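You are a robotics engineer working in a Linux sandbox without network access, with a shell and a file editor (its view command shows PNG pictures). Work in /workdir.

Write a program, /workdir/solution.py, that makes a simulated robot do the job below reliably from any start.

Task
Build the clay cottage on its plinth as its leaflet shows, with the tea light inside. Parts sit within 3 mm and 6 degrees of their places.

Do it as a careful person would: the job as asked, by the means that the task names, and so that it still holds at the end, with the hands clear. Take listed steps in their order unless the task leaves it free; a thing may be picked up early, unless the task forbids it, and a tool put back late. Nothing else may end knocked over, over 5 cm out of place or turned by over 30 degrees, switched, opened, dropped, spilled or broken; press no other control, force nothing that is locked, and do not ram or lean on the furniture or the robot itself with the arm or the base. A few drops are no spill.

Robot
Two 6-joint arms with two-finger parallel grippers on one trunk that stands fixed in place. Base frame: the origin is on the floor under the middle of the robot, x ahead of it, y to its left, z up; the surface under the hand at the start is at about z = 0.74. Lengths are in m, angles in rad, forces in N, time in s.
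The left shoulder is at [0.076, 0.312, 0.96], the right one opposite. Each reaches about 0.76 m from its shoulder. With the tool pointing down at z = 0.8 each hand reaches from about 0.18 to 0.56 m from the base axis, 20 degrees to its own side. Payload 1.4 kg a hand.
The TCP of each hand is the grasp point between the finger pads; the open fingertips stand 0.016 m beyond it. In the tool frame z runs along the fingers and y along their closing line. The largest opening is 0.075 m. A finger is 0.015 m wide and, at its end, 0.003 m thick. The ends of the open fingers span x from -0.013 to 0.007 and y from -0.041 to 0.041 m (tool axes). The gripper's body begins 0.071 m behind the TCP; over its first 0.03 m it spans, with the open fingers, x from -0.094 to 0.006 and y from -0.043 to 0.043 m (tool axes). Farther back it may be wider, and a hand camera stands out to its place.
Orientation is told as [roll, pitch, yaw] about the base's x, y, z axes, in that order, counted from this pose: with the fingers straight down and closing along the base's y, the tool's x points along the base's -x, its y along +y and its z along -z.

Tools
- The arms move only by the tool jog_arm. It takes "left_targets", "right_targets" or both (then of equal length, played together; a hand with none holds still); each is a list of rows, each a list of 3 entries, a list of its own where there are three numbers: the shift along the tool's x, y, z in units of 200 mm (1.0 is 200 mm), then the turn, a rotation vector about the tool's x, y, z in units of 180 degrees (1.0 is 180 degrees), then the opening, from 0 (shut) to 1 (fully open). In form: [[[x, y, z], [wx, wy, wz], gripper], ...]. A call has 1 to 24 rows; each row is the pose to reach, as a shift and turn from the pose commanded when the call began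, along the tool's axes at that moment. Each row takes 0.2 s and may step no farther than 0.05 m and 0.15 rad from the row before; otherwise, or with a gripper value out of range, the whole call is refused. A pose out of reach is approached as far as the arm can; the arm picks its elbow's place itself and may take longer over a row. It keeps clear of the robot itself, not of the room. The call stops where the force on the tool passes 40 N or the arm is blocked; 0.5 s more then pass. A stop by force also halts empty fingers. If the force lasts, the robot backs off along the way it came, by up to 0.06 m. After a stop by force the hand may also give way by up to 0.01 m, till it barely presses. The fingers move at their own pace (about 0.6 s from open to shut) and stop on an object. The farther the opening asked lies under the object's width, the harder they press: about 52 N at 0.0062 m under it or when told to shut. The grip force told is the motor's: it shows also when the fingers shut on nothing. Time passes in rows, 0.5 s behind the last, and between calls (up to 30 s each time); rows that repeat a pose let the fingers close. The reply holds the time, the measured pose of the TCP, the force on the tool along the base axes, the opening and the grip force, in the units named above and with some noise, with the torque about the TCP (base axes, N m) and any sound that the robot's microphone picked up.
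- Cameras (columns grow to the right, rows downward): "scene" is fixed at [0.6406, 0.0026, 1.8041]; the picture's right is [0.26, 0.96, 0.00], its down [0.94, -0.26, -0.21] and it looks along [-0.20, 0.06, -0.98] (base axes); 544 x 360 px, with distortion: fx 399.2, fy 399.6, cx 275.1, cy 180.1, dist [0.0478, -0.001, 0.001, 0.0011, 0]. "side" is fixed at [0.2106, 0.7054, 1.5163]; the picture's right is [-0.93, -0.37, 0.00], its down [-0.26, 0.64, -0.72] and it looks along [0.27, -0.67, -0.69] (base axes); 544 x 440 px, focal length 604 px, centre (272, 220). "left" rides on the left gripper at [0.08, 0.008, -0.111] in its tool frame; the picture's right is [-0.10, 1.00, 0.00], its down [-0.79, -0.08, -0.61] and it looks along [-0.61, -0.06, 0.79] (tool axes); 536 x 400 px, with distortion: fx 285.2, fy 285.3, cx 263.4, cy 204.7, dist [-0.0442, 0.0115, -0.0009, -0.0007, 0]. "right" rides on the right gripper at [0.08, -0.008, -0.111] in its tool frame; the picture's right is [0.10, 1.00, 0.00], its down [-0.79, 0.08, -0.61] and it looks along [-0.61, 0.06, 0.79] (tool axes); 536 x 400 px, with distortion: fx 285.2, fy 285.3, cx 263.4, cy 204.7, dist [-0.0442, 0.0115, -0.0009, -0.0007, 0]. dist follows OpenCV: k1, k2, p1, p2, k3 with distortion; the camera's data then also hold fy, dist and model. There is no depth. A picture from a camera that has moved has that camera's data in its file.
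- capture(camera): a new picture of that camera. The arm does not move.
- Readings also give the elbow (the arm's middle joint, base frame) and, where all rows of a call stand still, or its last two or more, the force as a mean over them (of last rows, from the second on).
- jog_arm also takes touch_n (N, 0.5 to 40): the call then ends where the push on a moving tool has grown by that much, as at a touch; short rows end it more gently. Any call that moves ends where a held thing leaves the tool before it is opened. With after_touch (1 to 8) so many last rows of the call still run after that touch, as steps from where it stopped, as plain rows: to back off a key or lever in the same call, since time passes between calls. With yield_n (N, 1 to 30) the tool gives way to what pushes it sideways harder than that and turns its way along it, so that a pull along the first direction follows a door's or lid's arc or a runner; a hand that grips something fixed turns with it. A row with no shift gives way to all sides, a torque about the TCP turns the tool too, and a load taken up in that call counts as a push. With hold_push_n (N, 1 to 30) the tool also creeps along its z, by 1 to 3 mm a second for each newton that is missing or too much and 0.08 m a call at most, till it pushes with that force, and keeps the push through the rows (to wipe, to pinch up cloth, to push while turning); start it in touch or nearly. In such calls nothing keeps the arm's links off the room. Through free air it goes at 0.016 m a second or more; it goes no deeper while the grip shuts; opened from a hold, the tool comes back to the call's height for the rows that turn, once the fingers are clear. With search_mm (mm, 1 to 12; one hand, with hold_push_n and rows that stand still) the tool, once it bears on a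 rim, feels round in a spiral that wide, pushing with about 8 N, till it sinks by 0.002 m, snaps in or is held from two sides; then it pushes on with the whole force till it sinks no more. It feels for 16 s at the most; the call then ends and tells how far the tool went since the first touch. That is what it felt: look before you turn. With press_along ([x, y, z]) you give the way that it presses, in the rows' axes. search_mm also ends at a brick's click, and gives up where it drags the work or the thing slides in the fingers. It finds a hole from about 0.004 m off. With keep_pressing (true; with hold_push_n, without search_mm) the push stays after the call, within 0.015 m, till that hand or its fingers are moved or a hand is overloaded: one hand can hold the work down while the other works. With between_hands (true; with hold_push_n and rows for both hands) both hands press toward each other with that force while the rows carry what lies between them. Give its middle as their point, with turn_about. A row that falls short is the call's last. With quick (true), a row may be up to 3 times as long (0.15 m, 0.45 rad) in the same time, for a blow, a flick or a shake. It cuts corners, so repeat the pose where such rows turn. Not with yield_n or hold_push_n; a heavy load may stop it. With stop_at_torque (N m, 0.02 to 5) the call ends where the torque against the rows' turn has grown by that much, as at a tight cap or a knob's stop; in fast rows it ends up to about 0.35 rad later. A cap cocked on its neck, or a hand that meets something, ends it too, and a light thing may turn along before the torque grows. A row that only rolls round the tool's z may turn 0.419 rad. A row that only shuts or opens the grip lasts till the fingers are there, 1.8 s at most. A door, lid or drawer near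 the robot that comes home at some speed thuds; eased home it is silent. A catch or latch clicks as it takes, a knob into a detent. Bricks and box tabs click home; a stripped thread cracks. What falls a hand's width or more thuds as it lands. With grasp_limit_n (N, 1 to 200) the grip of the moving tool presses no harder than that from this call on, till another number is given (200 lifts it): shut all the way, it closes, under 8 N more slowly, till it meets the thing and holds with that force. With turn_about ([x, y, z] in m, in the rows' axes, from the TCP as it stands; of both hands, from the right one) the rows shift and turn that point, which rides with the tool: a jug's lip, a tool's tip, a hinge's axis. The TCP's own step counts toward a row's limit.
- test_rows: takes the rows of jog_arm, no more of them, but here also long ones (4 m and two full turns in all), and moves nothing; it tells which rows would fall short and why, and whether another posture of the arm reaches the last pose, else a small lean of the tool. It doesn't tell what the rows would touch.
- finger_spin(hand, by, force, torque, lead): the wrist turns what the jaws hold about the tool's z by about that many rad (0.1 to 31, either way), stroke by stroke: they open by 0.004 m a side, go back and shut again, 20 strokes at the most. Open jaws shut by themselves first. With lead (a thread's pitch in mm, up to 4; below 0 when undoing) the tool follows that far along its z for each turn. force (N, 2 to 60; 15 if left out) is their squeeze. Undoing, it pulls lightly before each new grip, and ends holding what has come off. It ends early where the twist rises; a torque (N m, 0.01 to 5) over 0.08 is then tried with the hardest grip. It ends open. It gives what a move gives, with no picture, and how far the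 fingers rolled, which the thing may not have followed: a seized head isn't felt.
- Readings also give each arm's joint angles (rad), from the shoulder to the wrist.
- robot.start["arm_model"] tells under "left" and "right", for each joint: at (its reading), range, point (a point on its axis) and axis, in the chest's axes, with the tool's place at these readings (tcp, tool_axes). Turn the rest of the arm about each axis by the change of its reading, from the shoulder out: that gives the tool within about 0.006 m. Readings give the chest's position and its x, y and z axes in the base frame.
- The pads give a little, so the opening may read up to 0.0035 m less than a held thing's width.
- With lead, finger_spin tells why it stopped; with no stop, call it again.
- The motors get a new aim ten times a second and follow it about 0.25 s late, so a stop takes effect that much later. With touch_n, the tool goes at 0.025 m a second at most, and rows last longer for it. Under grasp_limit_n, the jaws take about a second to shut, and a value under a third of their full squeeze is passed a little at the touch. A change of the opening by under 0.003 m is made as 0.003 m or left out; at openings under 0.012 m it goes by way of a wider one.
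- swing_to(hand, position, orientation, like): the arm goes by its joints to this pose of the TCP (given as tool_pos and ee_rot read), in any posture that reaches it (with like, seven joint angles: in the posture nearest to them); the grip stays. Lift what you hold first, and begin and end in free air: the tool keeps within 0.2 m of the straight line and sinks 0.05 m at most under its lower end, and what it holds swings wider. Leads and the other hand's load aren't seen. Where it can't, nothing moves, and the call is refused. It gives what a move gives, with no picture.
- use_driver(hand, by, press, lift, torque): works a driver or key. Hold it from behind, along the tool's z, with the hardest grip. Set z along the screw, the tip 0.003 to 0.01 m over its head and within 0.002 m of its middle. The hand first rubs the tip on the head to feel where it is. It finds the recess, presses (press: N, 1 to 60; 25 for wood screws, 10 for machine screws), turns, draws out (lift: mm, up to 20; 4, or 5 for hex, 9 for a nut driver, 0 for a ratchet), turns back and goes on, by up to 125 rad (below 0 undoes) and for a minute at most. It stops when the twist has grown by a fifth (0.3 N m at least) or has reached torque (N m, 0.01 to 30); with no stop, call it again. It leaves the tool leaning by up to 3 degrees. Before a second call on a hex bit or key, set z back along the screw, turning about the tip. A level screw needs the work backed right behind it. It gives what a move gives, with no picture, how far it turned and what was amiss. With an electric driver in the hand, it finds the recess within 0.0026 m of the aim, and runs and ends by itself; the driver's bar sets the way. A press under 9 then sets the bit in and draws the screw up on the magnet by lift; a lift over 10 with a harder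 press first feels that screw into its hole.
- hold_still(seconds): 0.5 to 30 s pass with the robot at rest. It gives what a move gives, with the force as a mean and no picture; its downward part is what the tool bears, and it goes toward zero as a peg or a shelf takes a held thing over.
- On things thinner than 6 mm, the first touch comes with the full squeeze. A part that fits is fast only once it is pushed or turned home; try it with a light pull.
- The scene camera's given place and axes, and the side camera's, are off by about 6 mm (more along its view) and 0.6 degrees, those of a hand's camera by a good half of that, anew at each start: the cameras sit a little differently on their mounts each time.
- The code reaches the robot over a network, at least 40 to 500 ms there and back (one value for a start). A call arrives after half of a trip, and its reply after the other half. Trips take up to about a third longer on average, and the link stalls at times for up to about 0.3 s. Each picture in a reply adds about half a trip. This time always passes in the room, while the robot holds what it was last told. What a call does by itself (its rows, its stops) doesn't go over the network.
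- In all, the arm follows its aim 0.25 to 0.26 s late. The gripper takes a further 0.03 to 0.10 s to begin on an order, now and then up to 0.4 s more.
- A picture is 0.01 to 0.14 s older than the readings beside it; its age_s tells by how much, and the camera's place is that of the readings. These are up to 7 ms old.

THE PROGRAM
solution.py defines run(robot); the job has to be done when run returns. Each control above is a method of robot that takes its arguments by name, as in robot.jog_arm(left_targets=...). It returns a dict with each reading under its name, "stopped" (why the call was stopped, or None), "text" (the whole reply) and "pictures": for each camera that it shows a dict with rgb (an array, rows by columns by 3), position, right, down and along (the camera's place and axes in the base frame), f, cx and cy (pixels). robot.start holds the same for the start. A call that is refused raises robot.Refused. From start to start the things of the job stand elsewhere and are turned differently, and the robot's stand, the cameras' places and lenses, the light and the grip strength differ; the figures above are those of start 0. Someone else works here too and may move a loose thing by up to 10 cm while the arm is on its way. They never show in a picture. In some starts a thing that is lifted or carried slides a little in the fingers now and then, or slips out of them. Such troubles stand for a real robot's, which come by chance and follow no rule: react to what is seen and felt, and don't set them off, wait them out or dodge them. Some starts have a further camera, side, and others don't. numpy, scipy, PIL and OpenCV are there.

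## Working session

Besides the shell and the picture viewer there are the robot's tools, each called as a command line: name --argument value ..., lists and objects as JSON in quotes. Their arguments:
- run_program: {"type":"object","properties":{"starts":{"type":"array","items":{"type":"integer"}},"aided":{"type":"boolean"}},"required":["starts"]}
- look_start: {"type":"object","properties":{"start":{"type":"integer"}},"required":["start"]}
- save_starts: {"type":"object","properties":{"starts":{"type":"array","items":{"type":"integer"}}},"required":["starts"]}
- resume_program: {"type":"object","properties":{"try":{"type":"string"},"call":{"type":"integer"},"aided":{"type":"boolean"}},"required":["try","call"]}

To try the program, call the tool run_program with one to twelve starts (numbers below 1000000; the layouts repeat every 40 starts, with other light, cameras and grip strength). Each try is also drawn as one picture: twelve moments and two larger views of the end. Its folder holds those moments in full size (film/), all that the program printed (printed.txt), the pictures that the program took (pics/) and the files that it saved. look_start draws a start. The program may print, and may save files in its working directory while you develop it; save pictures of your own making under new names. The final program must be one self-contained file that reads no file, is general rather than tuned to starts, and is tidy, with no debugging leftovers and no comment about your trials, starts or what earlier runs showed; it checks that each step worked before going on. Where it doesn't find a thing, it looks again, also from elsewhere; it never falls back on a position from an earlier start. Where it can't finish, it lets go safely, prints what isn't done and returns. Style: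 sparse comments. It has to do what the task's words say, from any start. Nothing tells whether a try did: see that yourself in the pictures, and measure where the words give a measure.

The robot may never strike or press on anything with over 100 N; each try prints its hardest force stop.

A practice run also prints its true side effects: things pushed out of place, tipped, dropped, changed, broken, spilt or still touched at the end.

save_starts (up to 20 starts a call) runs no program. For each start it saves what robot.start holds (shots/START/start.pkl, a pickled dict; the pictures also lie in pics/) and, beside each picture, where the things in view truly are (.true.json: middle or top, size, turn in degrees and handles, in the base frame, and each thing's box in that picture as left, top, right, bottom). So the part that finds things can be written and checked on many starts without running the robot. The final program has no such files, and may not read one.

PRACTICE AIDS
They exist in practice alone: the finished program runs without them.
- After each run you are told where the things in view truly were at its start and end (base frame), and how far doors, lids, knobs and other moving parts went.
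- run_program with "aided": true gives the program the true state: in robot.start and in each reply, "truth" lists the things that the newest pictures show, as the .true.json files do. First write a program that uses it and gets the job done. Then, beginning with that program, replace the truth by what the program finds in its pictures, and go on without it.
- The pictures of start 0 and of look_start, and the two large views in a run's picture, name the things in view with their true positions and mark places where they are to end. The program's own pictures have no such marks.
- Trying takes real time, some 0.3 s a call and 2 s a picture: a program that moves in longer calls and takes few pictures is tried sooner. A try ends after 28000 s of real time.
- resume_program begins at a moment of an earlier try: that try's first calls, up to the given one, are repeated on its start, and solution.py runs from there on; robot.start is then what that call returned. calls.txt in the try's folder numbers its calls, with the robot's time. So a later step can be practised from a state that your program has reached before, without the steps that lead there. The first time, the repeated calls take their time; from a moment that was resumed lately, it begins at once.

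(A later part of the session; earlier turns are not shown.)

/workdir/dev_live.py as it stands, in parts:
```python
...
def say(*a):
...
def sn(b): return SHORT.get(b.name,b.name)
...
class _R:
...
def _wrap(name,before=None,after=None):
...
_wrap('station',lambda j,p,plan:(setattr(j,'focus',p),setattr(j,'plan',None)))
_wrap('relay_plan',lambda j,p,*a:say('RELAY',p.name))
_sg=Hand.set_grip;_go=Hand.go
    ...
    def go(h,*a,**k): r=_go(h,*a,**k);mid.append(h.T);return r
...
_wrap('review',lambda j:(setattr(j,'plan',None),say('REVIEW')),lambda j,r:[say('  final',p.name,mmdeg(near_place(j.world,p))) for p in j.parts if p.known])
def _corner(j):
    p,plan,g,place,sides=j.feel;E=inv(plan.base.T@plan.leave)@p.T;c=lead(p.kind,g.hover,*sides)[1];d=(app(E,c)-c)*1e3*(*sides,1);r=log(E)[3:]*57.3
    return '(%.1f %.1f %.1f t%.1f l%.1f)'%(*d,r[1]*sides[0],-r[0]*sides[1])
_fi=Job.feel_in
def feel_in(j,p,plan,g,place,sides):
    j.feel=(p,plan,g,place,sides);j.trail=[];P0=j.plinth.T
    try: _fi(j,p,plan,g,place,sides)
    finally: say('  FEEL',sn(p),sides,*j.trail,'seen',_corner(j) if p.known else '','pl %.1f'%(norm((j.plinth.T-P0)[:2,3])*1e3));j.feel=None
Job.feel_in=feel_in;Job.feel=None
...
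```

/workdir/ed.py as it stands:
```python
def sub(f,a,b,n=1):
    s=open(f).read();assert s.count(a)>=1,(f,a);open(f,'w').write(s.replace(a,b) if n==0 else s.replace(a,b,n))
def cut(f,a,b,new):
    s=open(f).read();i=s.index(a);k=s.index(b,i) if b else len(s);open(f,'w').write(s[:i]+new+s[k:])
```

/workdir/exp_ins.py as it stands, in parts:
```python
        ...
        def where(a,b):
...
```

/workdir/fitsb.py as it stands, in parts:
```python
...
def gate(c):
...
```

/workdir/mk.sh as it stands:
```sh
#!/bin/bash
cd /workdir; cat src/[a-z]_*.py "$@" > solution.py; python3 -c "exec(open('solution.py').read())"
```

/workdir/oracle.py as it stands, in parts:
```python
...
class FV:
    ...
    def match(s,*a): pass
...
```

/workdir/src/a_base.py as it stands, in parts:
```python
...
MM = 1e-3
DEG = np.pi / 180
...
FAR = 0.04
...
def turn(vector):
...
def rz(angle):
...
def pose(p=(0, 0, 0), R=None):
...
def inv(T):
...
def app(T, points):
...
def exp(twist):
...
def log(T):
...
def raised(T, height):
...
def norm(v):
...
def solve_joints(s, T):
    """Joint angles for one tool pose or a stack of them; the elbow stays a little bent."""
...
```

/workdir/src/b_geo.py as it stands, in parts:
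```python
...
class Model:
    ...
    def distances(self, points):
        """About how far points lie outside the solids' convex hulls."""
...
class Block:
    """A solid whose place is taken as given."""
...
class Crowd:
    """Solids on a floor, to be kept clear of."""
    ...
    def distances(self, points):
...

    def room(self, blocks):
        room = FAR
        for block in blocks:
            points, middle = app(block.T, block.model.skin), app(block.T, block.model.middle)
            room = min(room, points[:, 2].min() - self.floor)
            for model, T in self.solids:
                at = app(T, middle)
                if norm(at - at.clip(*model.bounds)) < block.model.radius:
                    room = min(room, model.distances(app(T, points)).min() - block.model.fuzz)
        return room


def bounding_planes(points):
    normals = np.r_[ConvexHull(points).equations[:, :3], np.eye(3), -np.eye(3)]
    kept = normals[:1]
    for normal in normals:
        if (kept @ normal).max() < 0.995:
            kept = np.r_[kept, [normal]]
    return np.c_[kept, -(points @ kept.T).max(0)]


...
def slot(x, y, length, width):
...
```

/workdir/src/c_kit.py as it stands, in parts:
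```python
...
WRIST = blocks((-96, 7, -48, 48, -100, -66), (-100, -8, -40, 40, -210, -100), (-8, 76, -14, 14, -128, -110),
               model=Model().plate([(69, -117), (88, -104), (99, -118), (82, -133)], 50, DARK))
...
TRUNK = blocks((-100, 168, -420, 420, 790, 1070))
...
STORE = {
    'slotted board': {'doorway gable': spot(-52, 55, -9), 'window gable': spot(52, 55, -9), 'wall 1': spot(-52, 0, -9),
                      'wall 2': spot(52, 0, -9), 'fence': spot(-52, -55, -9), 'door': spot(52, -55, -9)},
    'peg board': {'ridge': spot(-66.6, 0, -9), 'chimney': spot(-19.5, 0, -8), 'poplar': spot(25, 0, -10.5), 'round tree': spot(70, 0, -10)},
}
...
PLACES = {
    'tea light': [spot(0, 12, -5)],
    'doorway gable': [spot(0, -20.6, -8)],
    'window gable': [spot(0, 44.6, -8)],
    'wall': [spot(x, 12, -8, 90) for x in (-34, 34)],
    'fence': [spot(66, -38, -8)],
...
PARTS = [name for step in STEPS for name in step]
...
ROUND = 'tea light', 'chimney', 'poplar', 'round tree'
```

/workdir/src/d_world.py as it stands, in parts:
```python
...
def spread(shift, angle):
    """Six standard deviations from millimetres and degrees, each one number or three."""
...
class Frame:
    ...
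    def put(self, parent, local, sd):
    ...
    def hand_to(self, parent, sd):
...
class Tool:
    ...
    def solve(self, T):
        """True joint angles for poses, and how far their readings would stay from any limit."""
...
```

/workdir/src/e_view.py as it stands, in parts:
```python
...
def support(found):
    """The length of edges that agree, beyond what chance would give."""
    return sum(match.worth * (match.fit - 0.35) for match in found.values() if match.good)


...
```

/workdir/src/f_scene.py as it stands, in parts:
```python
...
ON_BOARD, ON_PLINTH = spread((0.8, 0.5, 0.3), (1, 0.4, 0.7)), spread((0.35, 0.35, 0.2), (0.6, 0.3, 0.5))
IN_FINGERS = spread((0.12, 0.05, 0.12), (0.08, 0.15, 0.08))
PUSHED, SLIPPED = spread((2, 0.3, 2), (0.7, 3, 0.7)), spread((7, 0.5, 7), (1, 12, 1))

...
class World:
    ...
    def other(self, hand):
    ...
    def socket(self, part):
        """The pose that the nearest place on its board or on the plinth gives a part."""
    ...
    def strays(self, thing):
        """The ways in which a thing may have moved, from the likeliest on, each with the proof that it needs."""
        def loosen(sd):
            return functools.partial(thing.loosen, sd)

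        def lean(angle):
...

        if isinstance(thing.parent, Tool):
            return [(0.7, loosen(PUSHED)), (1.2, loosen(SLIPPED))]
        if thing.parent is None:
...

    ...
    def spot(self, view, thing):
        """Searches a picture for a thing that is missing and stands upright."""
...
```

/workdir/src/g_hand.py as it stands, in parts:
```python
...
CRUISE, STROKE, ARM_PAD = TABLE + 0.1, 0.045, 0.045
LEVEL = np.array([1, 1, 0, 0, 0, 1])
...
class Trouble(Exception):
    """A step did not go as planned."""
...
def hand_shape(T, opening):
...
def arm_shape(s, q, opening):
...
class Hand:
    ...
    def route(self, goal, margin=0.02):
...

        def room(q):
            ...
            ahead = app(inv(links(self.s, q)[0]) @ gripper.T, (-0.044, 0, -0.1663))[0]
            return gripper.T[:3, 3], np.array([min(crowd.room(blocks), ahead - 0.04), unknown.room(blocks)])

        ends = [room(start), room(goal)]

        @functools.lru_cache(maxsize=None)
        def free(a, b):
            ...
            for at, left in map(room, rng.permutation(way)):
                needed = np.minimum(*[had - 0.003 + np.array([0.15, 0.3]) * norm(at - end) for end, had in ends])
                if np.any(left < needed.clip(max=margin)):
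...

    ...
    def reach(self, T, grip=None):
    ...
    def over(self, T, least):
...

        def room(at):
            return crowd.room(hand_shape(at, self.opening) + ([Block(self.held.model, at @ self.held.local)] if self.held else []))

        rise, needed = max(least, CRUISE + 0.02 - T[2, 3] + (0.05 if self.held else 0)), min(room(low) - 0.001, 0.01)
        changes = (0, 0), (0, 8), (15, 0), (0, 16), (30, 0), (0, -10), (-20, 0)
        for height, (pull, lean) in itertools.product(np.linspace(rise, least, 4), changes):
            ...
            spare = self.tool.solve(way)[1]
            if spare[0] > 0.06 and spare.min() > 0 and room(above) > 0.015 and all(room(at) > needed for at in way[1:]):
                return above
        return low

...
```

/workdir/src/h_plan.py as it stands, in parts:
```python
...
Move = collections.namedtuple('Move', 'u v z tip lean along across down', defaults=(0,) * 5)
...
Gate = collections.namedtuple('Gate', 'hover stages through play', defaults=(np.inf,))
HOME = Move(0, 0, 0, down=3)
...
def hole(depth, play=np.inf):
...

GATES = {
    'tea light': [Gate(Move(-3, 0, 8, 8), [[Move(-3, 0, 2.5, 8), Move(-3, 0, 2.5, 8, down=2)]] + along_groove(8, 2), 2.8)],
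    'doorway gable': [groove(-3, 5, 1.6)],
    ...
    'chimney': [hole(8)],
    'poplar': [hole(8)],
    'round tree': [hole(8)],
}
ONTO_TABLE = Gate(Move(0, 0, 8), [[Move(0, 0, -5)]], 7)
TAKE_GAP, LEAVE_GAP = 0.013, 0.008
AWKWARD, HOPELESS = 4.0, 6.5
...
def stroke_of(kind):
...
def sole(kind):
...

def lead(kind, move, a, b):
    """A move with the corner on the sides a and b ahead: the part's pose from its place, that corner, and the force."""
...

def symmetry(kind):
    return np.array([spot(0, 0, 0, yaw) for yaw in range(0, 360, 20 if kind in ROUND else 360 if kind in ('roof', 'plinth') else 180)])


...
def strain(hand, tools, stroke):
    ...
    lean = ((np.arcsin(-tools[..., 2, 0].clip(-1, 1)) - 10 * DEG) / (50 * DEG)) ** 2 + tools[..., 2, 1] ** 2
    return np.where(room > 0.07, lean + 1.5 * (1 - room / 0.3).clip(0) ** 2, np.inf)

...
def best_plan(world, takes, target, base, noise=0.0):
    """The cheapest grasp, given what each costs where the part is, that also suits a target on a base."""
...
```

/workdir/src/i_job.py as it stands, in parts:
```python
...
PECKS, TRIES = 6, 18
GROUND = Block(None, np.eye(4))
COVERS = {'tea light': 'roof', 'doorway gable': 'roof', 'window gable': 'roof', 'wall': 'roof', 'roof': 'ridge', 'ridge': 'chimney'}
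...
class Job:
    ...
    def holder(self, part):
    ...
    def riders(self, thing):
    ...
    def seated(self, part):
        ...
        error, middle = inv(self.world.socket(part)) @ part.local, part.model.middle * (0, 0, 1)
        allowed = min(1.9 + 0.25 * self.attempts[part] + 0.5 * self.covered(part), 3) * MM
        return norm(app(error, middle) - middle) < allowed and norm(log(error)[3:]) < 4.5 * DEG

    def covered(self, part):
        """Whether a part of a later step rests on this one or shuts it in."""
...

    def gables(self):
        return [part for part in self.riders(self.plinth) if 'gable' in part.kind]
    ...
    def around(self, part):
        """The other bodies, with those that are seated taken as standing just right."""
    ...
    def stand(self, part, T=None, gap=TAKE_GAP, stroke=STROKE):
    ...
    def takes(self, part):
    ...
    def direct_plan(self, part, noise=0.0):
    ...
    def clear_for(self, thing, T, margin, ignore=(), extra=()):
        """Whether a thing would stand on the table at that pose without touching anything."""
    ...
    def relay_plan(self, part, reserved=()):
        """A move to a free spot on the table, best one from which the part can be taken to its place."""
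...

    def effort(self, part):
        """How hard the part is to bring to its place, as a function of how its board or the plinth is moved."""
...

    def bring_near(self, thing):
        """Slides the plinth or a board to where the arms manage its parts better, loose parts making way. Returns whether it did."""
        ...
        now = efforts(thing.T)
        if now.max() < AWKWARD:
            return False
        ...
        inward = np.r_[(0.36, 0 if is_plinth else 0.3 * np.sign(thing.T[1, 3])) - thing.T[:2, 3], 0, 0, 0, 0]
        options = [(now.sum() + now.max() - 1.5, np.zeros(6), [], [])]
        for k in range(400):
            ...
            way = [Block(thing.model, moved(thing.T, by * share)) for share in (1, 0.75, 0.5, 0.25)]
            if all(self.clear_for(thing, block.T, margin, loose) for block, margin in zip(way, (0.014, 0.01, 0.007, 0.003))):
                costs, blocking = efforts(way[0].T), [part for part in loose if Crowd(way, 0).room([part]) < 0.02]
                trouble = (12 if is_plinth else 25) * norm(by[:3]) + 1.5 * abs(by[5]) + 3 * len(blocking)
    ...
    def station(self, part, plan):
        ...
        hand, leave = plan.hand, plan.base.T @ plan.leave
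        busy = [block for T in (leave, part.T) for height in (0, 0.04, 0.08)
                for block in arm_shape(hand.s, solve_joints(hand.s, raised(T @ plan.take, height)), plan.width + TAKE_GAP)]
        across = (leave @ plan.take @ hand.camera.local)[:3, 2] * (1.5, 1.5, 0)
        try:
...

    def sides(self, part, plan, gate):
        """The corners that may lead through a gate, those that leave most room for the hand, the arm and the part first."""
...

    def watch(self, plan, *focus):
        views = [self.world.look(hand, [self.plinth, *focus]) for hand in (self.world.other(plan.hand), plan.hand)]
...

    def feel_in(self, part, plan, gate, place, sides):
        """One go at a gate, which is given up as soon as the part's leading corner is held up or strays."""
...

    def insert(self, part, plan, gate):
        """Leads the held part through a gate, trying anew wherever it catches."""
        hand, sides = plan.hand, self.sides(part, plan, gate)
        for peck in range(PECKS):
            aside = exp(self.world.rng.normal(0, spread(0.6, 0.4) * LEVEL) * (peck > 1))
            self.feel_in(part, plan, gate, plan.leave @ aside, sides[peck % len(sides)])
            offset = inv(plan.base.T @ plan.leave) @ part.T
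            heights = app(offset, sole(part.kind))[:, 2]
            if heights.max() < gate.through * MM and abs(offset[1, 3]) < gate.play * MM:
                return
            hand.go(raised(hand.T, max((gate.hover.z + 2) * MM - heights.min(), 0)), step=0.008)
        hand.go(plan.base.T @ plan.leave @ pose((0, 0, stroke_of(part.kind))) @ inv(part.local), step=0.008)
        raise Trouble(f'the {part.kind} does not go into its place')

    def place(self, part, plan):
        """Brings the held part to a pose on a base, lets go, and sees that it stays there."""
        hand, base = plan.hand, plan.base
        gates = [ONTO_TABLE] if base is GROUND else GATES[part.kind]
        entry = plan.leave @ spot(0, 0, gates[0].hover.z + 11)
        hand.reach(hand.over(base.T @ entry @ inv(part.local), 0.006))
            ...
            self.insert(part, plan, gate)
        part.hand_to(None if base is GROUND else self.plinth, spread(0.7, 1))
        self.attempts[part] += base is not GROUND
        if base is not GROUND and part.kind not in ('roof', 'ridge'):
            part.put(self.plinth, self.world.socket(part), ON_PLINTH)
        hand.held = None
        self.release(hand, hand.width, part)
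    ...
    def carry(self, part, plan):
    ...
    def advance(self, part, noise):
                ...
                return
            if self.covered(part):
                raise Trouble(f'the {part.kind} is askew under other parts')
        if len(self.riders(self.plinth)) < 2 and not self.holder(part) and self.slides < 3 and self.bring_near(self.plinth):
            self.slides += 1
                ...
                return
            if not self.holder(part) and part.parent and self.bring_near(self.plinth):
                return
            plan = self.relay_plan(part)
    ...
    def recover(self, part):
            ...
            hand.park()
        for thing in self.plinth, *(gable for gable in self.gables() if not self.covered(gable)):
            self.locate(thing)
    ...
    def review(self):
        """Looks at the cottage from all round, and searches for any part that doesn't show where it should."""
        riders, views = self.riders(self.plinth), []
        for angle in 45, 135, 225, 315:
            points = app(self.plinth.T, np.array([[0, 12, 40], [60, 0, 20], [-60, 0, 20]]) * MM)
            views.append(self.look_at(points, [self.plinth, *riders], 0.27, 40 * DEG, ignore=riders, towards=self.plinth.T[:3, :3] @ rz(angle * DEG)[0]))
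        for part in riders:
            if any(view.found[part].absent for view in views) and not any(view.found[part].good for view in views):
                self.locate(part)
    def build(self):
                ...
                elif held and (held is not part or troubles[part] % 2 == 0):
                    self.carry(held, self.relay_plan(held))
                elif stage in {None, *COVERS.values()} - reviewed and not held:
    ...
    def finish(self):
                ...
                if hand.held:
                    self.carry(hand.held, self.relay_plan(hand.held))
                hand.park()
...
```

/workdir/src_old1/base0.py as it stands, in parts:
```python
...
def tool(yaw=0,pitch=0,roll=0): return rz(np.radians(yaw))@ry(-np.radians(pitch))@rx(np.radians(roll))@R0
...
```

```bash
cd /workdir && cp -r src src_old6 && cat exp_ins.py; cat oracle.py
```

```text
def _build(j):
    w=j.world;rng=np.random.default_rng(int(abs(w.robot.start['left_tool_pos'][0]+w.robot.start['right_tool_pos'][1])*1e4))
    j.get_bearings=None
    if j.bring_near(j.plinth): pass
    for name in ('wall 1','doorway gable','wall 2')[::1 if rng.random()<0.5 else -1][:2]:
        part=w[name];plan=j.direct_plan(part)
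        if plan.cost>5: say('SKIP',name,plan.cost);continue
        j.station(part,plan);j.pick(part,plan);j.focus,j.plan=part,plan
        hand=plan.hand;gable='gable' in name;L=0.038 if gable else 0.028
        say('EXP',name,'pitch',_pit(plan.base.T@plan.leave@plan.take))
        def goal(o): return plan.base.T@plan.leave@o@inv(part.local)
        def at(u,v,z,tip,lean,a,b):
            c=pose((a*L,b*0.004,0));return goal(spot(a*u,b*v,z)@c@pose(R=turn(np.array([-b*lean,a*tip,0])*DEG))@inv(c))
        def where(a,b):
            E=inv(plan.base.T@plan.leave)@part.T;c=np.array([a*L,b*0.004,0]);return (app(E,c)-c)*1e3*(a,b,1),E[2,3]*1e3
        hand.reach(hand.over(goal(spot(0,0,25)),0.006));j.watch(plan,plan.base)
        hand.lower(goal(spot(0,0,20)));j.watch(plan)
        for k in range(30):
            var=['T','S6','Q','S15','TL','QT'][k%6];a,b=rng.choice([-1,1],2)
            tip=(6 if var[0]!='Q' else 4*(var=='QT')) if gable else 0
            if var=='QT' and not gable: var='S10'
            lean={'S6':6,'S10':10,'S15':15,'TL':6}.get(var,0);u=-3 if tip else 0
            v0={'S6':-2.5,'S10':-2.5,'S15':-3,'TL':-0.7}.get(var,0)
            if hand.tool.solve(at(u,10,8,tip,lean,a,b))[1]<0.03: b=-b
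            if hand.tool.solve(at(u,10,8,tip,lean,a,b))[1]<0.03: a=-a
            try:
                hand.go(at(u,v0,16,tip,lean,a,b),step=0.01,mend=0.5*LEVEL);j.watch(plan);P0=w.plinth.T;L0=part.local
                hand.go(at(u,v0,12,tip,lean,a,b),step=0.008,mend=0.5*LEVEL)
                out=[where(a,b)[0].round(1).tolist()]
                if var[0]=='T':
                    bias=0;push=4*(var=='TL')
                    for n,d in enumerate([0,0.6,-0.6,0,1.2,-1.2,0.3,-0.3]):
                        v=v0+d-bias
                        hand.go(*[at(u,v,13,tip,lean,a,b)]*(2*(n>0)),at(u,v,3,tip,lean,a,b),*[at(u,v+push,1,tip,lean,a,b)]*(push>0),step=0.004,mend=0)
                        c=where(a,b)[0];out.append(c[1:].round(1).tolist());bias+=0.4*(c[1]-v-bias)
                        if c[2]<5.7: break
                elif var[0]=='S':
                    s={'S6':14,'S10':12,'S15':9}[var]
                    hand.go(at(u,v0,3,tip,lean,a,b),at(u,s,1,tip,lean,a,b),step=0.003,mend=0);out.append(where(a,b)[0].round(1).tolist())
                    hand.go(at(u,s/3,0,tip,0,a,b),at(u,0,-1,tip,0,a,b),step=0.005,mend=0);out.append(where(a,b)[0].round(1).tolist())
                else:
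                    t0=_T[0];r=hand.robot.jog_arm(**{hand.side+'_targets':[[[0,0,0],[0,0,0],0.0]]*3},hold_push_n=10,search_mm=5,press_along=(-hand.read_pose()[2,:3]).tolist())
                    hand.note(r);hand.order=hand.read_pose();out.append(where(a,b)[0].round(1).tolist())
                    say('  QTEXT %.0fs'%(_T[0]-t0),[l for l in r['text'].splitlines() if not l.startswith(('left','right','chest','t:'))])
                ok=where(a,b)[0][2]<5.7;fin=None
                if ok and tip and where(a,b)[1]>2.5:
                    hand.go(at(u,0,4,tip,0,a,b),at(3,0,4,tip,0,a,b),at(2.5,0,0,tip/2,0,a,b),at(0,0,-4,0,0,a,b),step=0.003,mend=0);fin=round(where(a,b)[1],1)
                part.loosen(PUSHED/2);w.look(hand,[w.plinth])
                say('RES',name[:4],var,ok,'fin',fin,'z %.1f'%where(a,b)[1],out,'slip',mmdeg(L0@inv(part.local)),'pl %.1f'%(norm((w.plinth.T-P0)[:2,3])*1e3))
                hand.go(raised(hand.T,0.014),step=0.006,mend=0)
            except Trouble as t:
                say('RES trouble',var,t)
                if not hand.held: return
                hand.go(raised(hand.T,0.02),step=0.006,mend=0)
        hand.go(raised(hand.T,0.03),mend=0)
        j.carry(part,j.relay_plan(part))
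Job.build=_build
Job.finish=lambda j:None
# planning-only dry run: perfect arms, no pictures after the survey
import os;os.environ['OMP_NUM_THREADS']=os.environ['OPENBLAS_NUM_THREADS']='1'
exec(open('dev2.py').read())
for f in ['src/h_plan.py','src/i_job.py']: exec(compile(open('/workdir/'+f).read(),f,'exec'))
cv2.setNumThreads(1);STICKING=STICKING*1e-3
import traceback
class Dry(Still):
    def __init__(s,n): super().__init__(n);s.t=0;s.looks=0;s.calls=0
def send(h,orders,grips=None,**o):
    r=h.robot;r.calls+=1;r.t+=0.2*len(orders)+0.9
    q,room=h.tool.solve(np.array(orders))
    if room.min()<-0.15: LOG.append('!unreach %.2f'%room.min())
    h.order=orders[-1];h.tool.read(q[-1]);h.grip=(grips or [h.grip])[-1];h.opening=h.grip if h.grip>0 else getattr(h,'expect',0);h.body.model=gripper_at(round(h.opening*1e4));return True
Hand.send=send
class FV:
    def __init__(s,c): s.camera=c;s.found=collections.defaultdict(lambda:Match(100,50,1,500,1))
    def match(s,*a): pass
    def explain(s,*a): pass
World.face=lambda *a:True
Hand.pressing=lambda h,T,p,f:h.joints_for(T)
def look(w,hand=None,focus=()): w.robot.looks+=1;return FV(hand.camera if hand else w.overhead)
World.look=look
_survey=World.survey
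def survey(w):
    q=[h.tool.reading for h in w.hands]
    for h in w.hands: h.tool.read(np.delete(w.robot.start[h.side+'_joint angles'],2))
    _survey(w)
    for h,a in zip(w.hands,q): h.tool.read(a)
    seen=set();it=titems(w.robot.n)
    for k,T in it:
        if k in('plinth','slotted board','peg board','tea light','roof'):
            n=k if k!='roof' else 'roof 2' if 'roof 1' in seen else 'roof 1';seen.add(n);w[n].put(None,T,STILL)
    for b,sl in STORE.items():
        if b not in seen:
            for k,T in it:
                if k in sl: w[b].put(None,T@inv(sl[k]),STILL)
    w.clutter=[c for c in w.clutter if all(norm((app(c.T,c.model.middle)-w[n].T[:3,3])[:2])>0.13 for n in w.things if w[n].known)]
World.survey=survey
def wrap(name,f):
    g=getattr(Job,name)
    def h(j,*a,**k):
        f(j,*a);return g(j,*a,**k)
    setattr(Job,name,h)
def pit(T): return round(np.arcsin(-T[2,0])*57.3)
def lg(j,part,plan,*a):
    plan.hand.expect=plan.width-0.001
    LOG.append('%s:%s%.1f/%d%s'%(part.name[:3]+part.name[-1],plan.hand.side[0].upper(),plan.cost,pit(part.T@plan.take),'' if plan.leave is None or pit(plan.base.T@plan.leave@plan.take)==pit(part.T@plan.take) else '>%d'%pit(plan.base.T@plan.leave@plan.take)))
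wrap('grasp',lg)
wrap('slide',lambda j,t,by:LOG.append('SLIDE %s %s %d'%(t.name[:4],(by[:2]*1e3).round().astype(int).tolist(),by[5]*57.3)))
wrap('fetch',lambda j,p:LOG.append('FETCH'))
wrap('relay_plan',lambda j,p,*a:LOG.append('RELAY'))
_vp=viewpoint
def viewpoint(w,hands,points,*a,**k):
    h,T=_vp(w,hands,points,*a,**k)
    if 'busy' in k:
        d=(T@h.camera.local)[:3,3]-points.mean(0) if h else None
        if not h or norm(d)>0.42: LOG.append('(w%d,%d)'%(norm(d)*100,np.arcsin(d[2]/norm(d))*57.3) if h else '(NOWATCH)')
    return h,T
_print=print
def print(*a,**k):
    if str(a[0]).startswith('Trying'): LOG.append('!!'+a[0][14:])
    else: _print(*a,**k)
def release(j,hand,*a,_r=Job.release):
    for p in j.parts:
        if p.parent is j.plinth: p.local=min((pl@S for pl in PLACES[p.kind] for S in symmetry(p.kind)),key=lambda T:norm(log(inv(T)@p.local)*[30,30,30,1,1,1]))
        elif p.parent is None and p.known: p.local[2,3]=TABLE
    _r(j,hand,*a)
Job.release=release
if __name__=='__main__':
  for n in eval(sys.argv[1]):
    LOG=[];t0=time.time();r=Dry(n);r.n=n;j=Job(r)
    try: j.get_bearings();j.build();res='OK' if all(map(j.seated,j.parts)) else 'UNSEATED'
    except Trouble as e: res='FAIL '+str(e)
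    except Exception: res=traceback.format_exc()
    print(n,res,'cpu %.0f sim %.0f looks %d calls %d'%(time.time()-t0,r.t,r.looks,r.calls),' '.join(LOG),flush=True)
```

```bash
cd /workdir && python3 errs.py 022 023 2>&1 | cut -c1-190
```

```text
022_start28 74 tea light other [ 5.2 -4.3  2.1  1.4  1.5 -0. ] err [-0.8  0.4  0.1] [ 4.8 -4.3  2.4]
022_start28 75 tea light other [-2.   2.  -0.3  0.2  0.5  0. ] err [ 8.  -6.2  3.2] [ 5.  -4.9  4.3]
022_start28 76 tea light own [-3.7  2.8 -1.3 -1.3 -1.3  0. ] err [ 5.  -4.9  4.3] [0.6 0.1 0.8]
022_start28 109 window gable own [ 1.6 -0.1 -4.6  0.3  0.6  0.6] err [ 1.1 -0.5  0.7] [ 3.6 -1.8 -4. ]
022_start28 114 window gable other [-3.5  1.2  4.8  0.7 -0.4 -0.3] err [ 3.4 -0.9 -4.8] [-0.5 -0.1 -0.1]
022_start28 129 doorway gable other [ 0.6 -0.3 -2.5 -0.3  0.8 -0. ] err [-2.6 -1.3  2.7] [-0.5 -2.  -1.2]
022_start28 164 wall 1 own [ 2.3  0.1  1.3  0.4 -0.9 -0.3] err [-0.7 -1.6 -2.5] [ 1.9 -1.4 -0.3]
/022_start7 49 window gable other [-2.1  0.2  2.   0.2 -0.9 -0.1] err [ 3.3  0.4 -2.2] [ 0.4  0.6 -0.2]
/022_start7 118 wall 1 own [ 2.4 -0.1 -1.1 -0.1 -2.2  0.2] err [ 0.2 -3.1  1.2] [ 1.2 -1.8  0.1]
/022_start7 184 fence own [-1.3 -0.2 -2.1 -0.5  3.7  0.2] err [-0.1 -1.3  2. ] [-0.8  0.5  0. ]
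023_start13 82 doorway gable own [ 1.3 -0.5 -4.1 -0.4  0.4  0. ] err [ 1.   1.7 -0.4] [ 2.6  0.8 -4.3]
023_start13 83 doorway gable other [-0.8  0.1  2.6 -0.1 -0.3 -0.1] err [ 2.7 -0.7 -4.2] [ 1.   1.5 -1. ]
023_start13 116 wall 1 own [-2.8  0.3 -0.2  0.5  1.2  0.4] err [ 1.9  0.4 -0.9] [-0.3  1.  -0.6]
023_start13 122 wall 1 own [ 2.4  1.6  0.6  1.3 -0.7 -1.3] err [ 0.1 -0.5 -0.2] [1.2 1.  0.3]
023_start14 63 window gable own [-8.3 -0.4  6.3 -1.1  4.2 -0.1] err [ 0.8 -0.4  1.3] [-5.9  0.2  6.7]
023_start14 76 window gable other [ 2.7  0.1 -7.   0.1 -0.3 -0.1] err [-2.  -0.3  8.7] [ 0.4 -0.4  1.5]
023_start14 79 window gable own [-3.1 -0.2  1.5 -0.3  1.6  0.2] err [0.1 0.9 2.2] [-3.   0.7  4. ]
023_start14 118 window gable other [ 5.5  0.1 -3.7  0.2 -3.   0.1] err [-4.8  1.3  4.2] [-1.1  1.   0.3]
023_start14 205 window gable other [ 3.1  1.3 -2.8  1.  -0.9 -0.4] err [-0.4  0.9  3. ] [ 2.2  1.5 -0. ]
023_start14 207 window gable own [-2.6 -2.   1.2 -1.1  0.8  0.1] err [1.4 0.5 0.1] [ 0.3 -0.6  1.7]
023_start14 230 window gable own [-2.8 -0.   0.9 -0.2  1.9 -0.1] err [ 0.4 -0.7  0.3] [-1.9 -0.3  2.3]
023_start14 290 fence own [-2.5  0.1  1.9 -0.4  1.8  0. ] err [ 1.2  0.2 -0.4] [-1.8 -0.2  0.9]
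023_start15 27 tea light own [-3.9 -1.8  1.  -0.8  1.3  0. ] err [0.1 1.3 2.7] [-4.4 -0.7  2.5]
023_start15 32 tea light other [ 2.   0.7 -2.1  0.4 -1.4 -0. ] err [-3.1 -0.7  1.3] [-1.5 -0.  -0.7]
023_start15 220 roof 2 other [ 2.7 -0.1  2.9  0.2 -4.   0.3] err [-1.2  0.9 -0.4] [1.  0.5 2.3]
023_start15 221 roof 2 own [-2.5  0.  -2.1  0.3  2.4 -0.5] err [1.  0.5 2.3] [0.1 0.2 1.2]
023_start16 95 wall 1 own [ 1.6 -0.8  2.9  0.1  2.   0.9] err [ 0.1 -2.5 -0.7] [ 2.4 -1.4  2.4]
023_start16 272 roof 2 other [ 1.5  0.1  1.   0.2 -3.7 -0. ] err [ 2.1 -0.1  3.2] [3.2 0.1 4. ]
023_start16 367 round tree own [-2.  -1.   0.1 -2.1  3.8  0. ] err [ 1.1 -1.5 -0.5] [ 2.8 -0.2  0.6]
023_start16 392 round tree other [ 1.5  0.6  0.9  1.4 -3.3  0. ] err [ 0.7 -0.1  0.3] [ 1.2 -0.3  1.5]
023_start18 103 doorway gable own [-2.6  0.6 -0.3  0.1  1.3 -0.7] err [ 0.1 -1.8  1. ] [-2.8 -1.4  0.4]
023_start18 149 wall 1 own [ 2.7 -0.5  5.2 -0.1  3.5  0.8] err [-0.5 -1.5 -0.6] [ 2.4 -0.7  4. ]
023_start18 150 wall 1 other [-1.8  0.1 -5.7  0.2 -4.   0.4] err [4.3 1.3 5.8] [-0.2  0.3 -1.1]
023_start19 46 window gable own [ 3.1 -0.8  0.2 -0.3 -0.9 -0.6] err [0.2 8.5 6.6] [ 1.7 -1.9 -1.7]
023_start19 47 window gable other [-4.4  1.   0.8  0.8  1.7  0.1] err [ 4.5 -2.  -0.2] [ 0.7  0.3 -0.2]
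023_start19 89 wall 2 own [ 4.4 -0.6 -2.6 -0.1 -1.3 -0.2] err [0.5 1.3 0.2] [ 3.8  0.3 -1.7]
023_start20 261 round tree own [ 1.7 -1.4 -1.7 -0.7 -0.9  0. ] err [-1.4 -1.4 -1. ] [-0.8  0.1 -1.8]
023_start21 51 window gable other [ 3.8 -0.4 -4.2 -0.5 -3.4 -0.4] err [-2.1 -0.3  5.3] [ 0.1 -1.1 -0.4]
023_start22 105 wall 1 own [ 3.3 -0.1  1.3  0.5  0.1 -0.3] err [ 0.3 -3.5 -0.7] [ 3.  -3.7  0.8]
023_start22 184 roof 1 other [ 2.4 -0.1  1.2 -0.1 -0.3  0.1] err [-2.5  1.3  0.4] [0.7 0.7 1.3]
```

```bash
cd /workdir && cat > /tmp/e1.py <<'EOF'
from ed import *
B,E,F,G,H,I=['src/%s.py'%n for n in('b_geo','e_view','f_scene','g_hand','h_plan','i_job')]
cut(B,"    def room(self, blocks):","\n\ndef bounding_planes",'''    def rooms(self, blocks):
        """How near the blocks come to the floor and to each solid."""
        rooms = np.full(1 + len(self.solids), FAR)
        for block in blocks:
            points, middle = app(block.T, block.model.skin), app(block.T, block.model.middle)
            rooms[0] = min(rooms[0], points[:, 2].min() - self.floor)
            for k, (model, T) in enumerate(self.solids, 1):
                at = app(T, middle)
                if norm(at - at.clip(*model.bounds)) < block.model.radius:
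                    rooms[k] = min(rooms[k], model.distances(app(T, points)).min() - block.model.fuzz)
        return rooms

    def room(self, blocks):
        return self.rooms(blocks).min()
''')
sub(G,"np.array([min(crowd.room(blocks), ahead - 0.04), unknown.room(blocks)])","np.r_[crowd.rooms(blocks), ahead - 0.04, unknown.room(blocks)]")
sub(G,"""        ends = [room(start), room(goal)]
""","""        ends = [room(start), room(goal)]
        slopes = np.r_[np.full(len(crowd.solids) + 2, 0.15), 0.3]
""")
sub(G,"np.array([0.15, 0.3]) * norm(at - end)","slopes * norm(at - end)")
sub(G,"""        def room(at):
            return crowd.room(hand_shape(at,""","""        def rooms(at):
            return crowd.rooms(hand_shape(at,""")
sub(G,"""        rise, needed = max(least, CRUISE + 0.02 - T[2, 3] + (0.05 if self.held else 0)), min(room(low) - 0.001, 0.01)
""","""        rise, had = max(least, CRUISE + 0.02 - T[2, 3] + (0.05 if self.held else 0)), rooms(low) - 0.001
        needed = had.clip(max=np.clip(had.min(), 0.003, 0.01))
""")
sub(G,"room(above) > 0.015 and all(room(at) > needed for at in way[1:])","rooms(above).min() > 0.015 and all(np.all(rooms(at) > needed) for at in way[1:])")

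# in-hand hypotheses
sub(F,"PUSHED, SLIPPED = spread((2, 0.3, 2), (0.7, 3, 0.7)), spread((7, 0.5, 7), (1, 12, 1))","PUSHED, SLIPPED = spread((0.8, 0.2, 0.8), (0.5, 3, 0.5)), spread((4, 0.5, 5), (1, 12, 1))")
sub(F,"return [(0.7, loosen(PUSHED)), (1.2, loosen(SLIPPED))]","return [(0.9, loosen(PUSHED)), (1.8, loosen(SLIPPED))]")
sub(E,"    return sum(match.worth * (match.fit - 0.35) for match in found.values() if match.good)","    return sum(match.worth * (match.fit - 0.35) for match in found.values() if match.good)")

# trunk
sub(H,"""    return np.where(room > 0.07, lean""","""    rear = (tools[..., 0, :3] @ WRIST.verts.T).min(-1) + tools[..., 0, 3]
    return np.where((room > 0.07) & (rear > TRUNK.verts[:, 0].max() + 0.01), lean""")

# sides as matrices
cut(H,"def lead(","\n\ndef symmetry",'''def lead(kind, move, side):
    """A move, mirrored and turned by the matrix side: the part's pose from its place, the leading corner, and the force."""
    corner = sole(kind).max(0) * (move.tip > 0, move.lean > 0, 0)
    offset = spot(move.u, move.v, move.z) @ pose(corner, turn(np.array([-move.lean, move.tip, 0]) * DEG)) @ pose(-corner)
    return pose(R=side) @ offset @ pose(R=side.T), side @ corner, side @ (move.along, move.across, -move.down)
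''')
sub(H,"""GATES = {
""","""# A leaning trunk dips into its hole, is drawn against the far side and stood up.
PLANTING = Gate(Move(0, -3, 12, 0, 14), [[Move(0, -3, 7, 0, 14), Move(0, -3, 7, 0, 14, down=2), Move(0, 0.8, 6, 0, 14, across=2.2, down=2)],
                                         [Move(0, 0.4, 5, 0, 7, across=1, down=2.5), Move(0, 0, 3, down=2)], [HOME]], 4)
GATES = {
""")
sub(H,"""    'poplar': [hole(8)],
    'round tree': [hole(8)],""","""    'poplar': [PLANTING],
    'round tree': [PLANTING],""")
cut(I,"    def sides(self","    def watch(",'''    def gates(self, part, plan):
        return [ONTO_TABLE] if plan.base is GROUND else GATES[part.kind]

    def sides(self, part, plan, gate):
        """The ways round in which the part may go through a gate, those that leave most room for it and for the hand first."""
        leave, options = plan.base.T @ plan.leave, []
        crowd = Crowd([body for body in self.around(part) if body is not plan.base or body.name in PARTS], 0)
        square = rz(np.arctan2(-plan.take[0, 1], plan.take[1, 1]) * (part.kind in ROUND))
        for a, b in itertools.product((1, -1) if gate.hover.tip else (1,), (1, -1) if gate.hover.lean else (1,)):
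            side = square @ np.diag([a, b, 1])
            poses = np.array([leave @ lead(part.kind, move, side)[0] for move in [gate.hover] + [stage[-1] for stage in gate.stages[:3]]])
            tools = poses @ plan.take
            room = crowd.room([block for T in tools for block in hand_shape(T, plan.width)])
            beside = crowd.room([Block(part.model, T) for T in poses])
            inward = 'gable' in part.kind and b * (inv(plan.leave) @ PLACES['tea light'][0])[1, 3] > 0
            cramped = np.exp(-room / 0.002) + np.exp(-plan.hand.tool.solve(tools)[1].min() / 0.06)
            options.append((cramped - 100 * min(beside, 0.003) + 0.5 * inward, side))
        options.sort(key=cheapness)
        return [side for cost, side in options if cost < options[0][0] + 0.3]

''')
sub(I,"def feel_in(self, part, plan, gate, place, sides):","def feel_in(self, part, plan, gate, place, side):")
sub(I,"*sides)","side)",0)
cut(I,"    def insert(self","    def place(",'''    def insert(self, part, plan, gate):
        """Leads the held part through a gate, trying anew wherever it catches."""
        hand, sides, aside = plan.hand, self.sides(part, plan, gate), np.eye(4)
        for peck in range(PECKS):
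            self.feel_in(part, plan, gate, plan.leave @ aside, sides[peck % len(sides)])
            offset = inv(plan.base.T @ plan.leave) @ part.T
            heights = app(offset, sole(part.kind))[:, 2]
            if heights.max() > gate.through * MM:
                aside = exp(self.world.rng.normal(0, spread(0.6, 0.4) * LEVEL) * (peck > 0))
            elif abs(offset[1, 3]) > gate.play * MM:
                aside = aside @ pose((0, -0.7 * offset[1, 3], 0))
            else:
                return
            hand.go(raised(hand.T, max((gate.hover.z + 2) * MM - heights.min(), 0)), step=0.008)
        hand.go(plan.base.T @ plan.leave @ pose((0, 0, stroke_of(part.kind))) @ inv(part.local), step=0.008)
        raise Trouble(f'the {part.kind} does not go into its place')

''')
sub(I,"""        hand, base = plan.hand, plan.base
        gates = [ONTO_TABLE] if base is GROUND else GATES[part.kind]
""","""        hand, base, gates = plan.hand, plan.base, self.gates(part, plan)
""")
sub(I,"""        part.hand_to(None if base is GROUND else self.plinth, spread(0.7, 1))
        self.attempts[part] += base is not GROUND
        if base is not GROUND and part.kind not in ('roof', 'ridge'):
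            part.put(self.plinth, self.world.socket(part), ON_PLINTH)
""","""        part.hand_to(None if base is GROUND else base.root, spread(0.7, 1))
        self.attempts[part] += part.parent is self.plinth
        if part.parent and part.kind not in ('roof', 'ridge'):
            part.put(part.parent, self.world.socket(part), ON_PLINTH)
""")
sub(I,"""        busy = [block for T in (leave, part.T) for height in (0, 0.04, 0.08)
                for block in arm_shape(hand.s, solve_joints(hand.s, raised(T @ plan.take, height)), plan.width + TAKE_GAP)]
""","""        poses = [raised(T, height) for T in (leave, part.T) for height in (0, 0.04, 0.08)]
        poses += [leave @ lead(part.kind, gate.hover, side)[0] for gate in self.gates(part, plan) for side in self.sides(part, plan, gate)[:2]]
        busy = [block for T in poses for block in arm_shape(hand.s, solve_joints(hand.s, T @ plan.take), plan.width + TAKE_GAP)]
""")
sub(I,"self.feel_in(part, plan, gate, plan.leave @ aside, sides[peck % len(sides)])","self.feel_in(part, plan, gate, plan.leave @ aside, sides[peck % len(sides)])")
sub(I,"return [side for cost, side in options if cost < options[0][0] + 0.3]","return [side for cost, side in options[:2] if cost < options[0][0] + 0.3]")
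sub(I,"self.sides(part, plan, gate)[:2]]","self.sides(part, plan, gate)]")
D='dev_live.py'
cut(D,"def _corner(j):","_fi=",'''def _corner(j):
    p,plan,g,place,side=j.feel;E=inv(plan.base.T@plan.leave)@p.T;c=lead(p.kind,g.hover,side)[1];d=side.T@(app(E,c)-c)*1e3;r=side.T@log(E)[3:]*57.3*np.linalg.det(side)
    return '(%.1f %.1f %.1f t%.1f l%.1f)'%(*d,r[1],-r[0])
''')
sub(D,"say('  FEEL',sn(p),sides,","say('  FEEL',sn(p),'%d/%d'%(np.arctan2(sides[1,0],sides[0,0])*57.3,np.linalg.det(sides).round()),")
EOF
python3 /tmp/e1.py && ./mk.sh dev_live.py && grep -n "crowd = Crowd(\[body for body in self.around" src/i_job.py
```

```text
369:        crowd = Crowd([body for body in self.around(part) if body is not plan.base or body.name in PARTS], 0)
```

```bash
cd /workdir && cat > /tmp/e2.py <<'EOF'
from ed import *
B,E,F,G,H,I=['src/%s.py'%n for n in('b_geo','e_view','f_scene','g_hand','h_plan','i_job')]
sub(I,"if body is not plan.base or body.name in PARTS], 0)","if body is not plan.base], 0)")
cut(I,"    def covered(self","    def gables(",'''    def covers(self, part):
        """The parts of a later step that rest on this one or shut it in."""
        return [other for other in self.riders(self.plinth) if other.kind == COVERS.get(part.kind)]

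''')
sub(I,"0.5 * self.covered(part), 3)","0.5 * bool(self.covers(part)), 3)")
sub(I,"""            if self.covered(part):
                raise Trouble(f'the {part.kind} is askew under other parts')
""","""            if self.covers(part):
                while self.covers(part):
                    part = self.covers(part)[0]
                return self.carry(part, self.rest_plan(part))
""")
sub(I,"if not self.covered(gable)):","if not self.covers(gable)):")
sub(I,"""        riders, views = self.riders(self.plinth), []
""","""        riders, views = self.riders(self.plinth), []
        outside = [part for part in riders if part.kind not in ('tea light', 'wall') or not self.covers(part)]
""")
sub(I,"[self.plinth, *riders], 0.27","[self.plinth, *outside], 0.27")
sub(I,"""        for part in riders:
            if any(view""","""        for part in outside:
            if any(view""")
sub(I,"    def effort(self, part):",'''    def rest_plan(self, part):
        """A move that leaves a part safe for later: into its slot if it has one that is in reach."""
        for name in STORE:
            if (slot := STORE[name].get(part.name)) is not None:
                target = self.stand(part, self.world[name].T @ raised(slot, -0.008 - slot[2, 3]), LEAVE_GAP, stroke_of(part.kind))
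                plan = best_plan(self.world, self.takes(part), target, self.world[name])
                if plan.cost < HOPELESS and self.world.rng.random() < 0.8:
                    return plan
        return self.relay_plan(part)

    def effort(self, part):''')
sub(I,"self.carry(held, self.relay_plan(held))","self.carry(held, self.rest_plan(held))")
sub(I,"self.carry(hand.held, self.relay_plan(hand.held))","self.carry(hand.held, self.rest_plan(hand.held))")
sub(I,"def bring_near(self, thing):","def bring_near(self, thing, anyway=False):")
sub(I,"if now.max() < AWKWARD:","if now.max() < AWKWARD and not anyway:")
sub(I,"options = [(now.sum() + now.max() - 1.5, np.zeros(6), [], [])]","options = [(np.inf if anyway else now.sum() + now.max() - 1.5, np.zeros(6), [], [])]")
sub(I,"""            if all(self.clear_for(thing, block.T, margin, loose) for block, margin in zip(way, (0.014, 0.01, 0.007, 0.003))):
""","""            clear = all(self.clear_for(thing, block.T, margin, loose) for block, margin in zip(way, (0.014, 0.01, 0.007, 0.003)))
            if clear and norm(by[:3]) > 0.03 * anyway:
""")
sub(I,"""            if not self.holder(part) and part.parent and self.bring_near(self.plinth):
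""","""            if not self.holder(part) and (part.parent or noise > 1) and self.bring_near(self.plinth, noise > 1):
""")
sub('dev_live.py',"_wrap('relay_plan',","_wrap('rest_plan',lambda j,p,*a:say('REST',p.name))\n_wrap('relay_plan',")
sub('summ.py',"'RELAY',","'RELAY','REST',")
EOF
python3 /tmp/e2.py && ./mk.sh dev_live.py && grep -n covered src/*.py; cat > exp_tree.py <<'EOF'

def _build(j):
    w=j.world
    j.bring_near(j.plinth)
    for rep in range(2):
      for name in ('round tree','poplar','ridge','door','window gable')[:5 if rep==0 else 2]:
        part=w[name]
        try:
            plan=j.direct_plan(part,0.3*rep) if name!='ridge' else None
            if plan and plan.cost>6.5: say('SKIP',name,plan.cost);continue
            if name=='ridge':
                plan=j.rest_plan(part)
                j.carry(part,plan);continue
            j.carry(part,plan)
            j.carry(part,j.rest_plan(part))
        except Trouble as t:
            say('EXP trouble',t)
            if j.holder(part):
                j.recover(part);j.carry(part,j.rest_plan(part))
Job.build=_build
Job.finish=lambda j:None
EOF
./mk.sh dev_live.py exp_tree.py
```

```text
(no output)
```

```bash
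cd /workdir && sed -i 's/for rep in range(2)/for rep in range(1)/' exp_tree.py && ./mk.sh dev_live.py exp_tree.py
```

```text
(no output)
```

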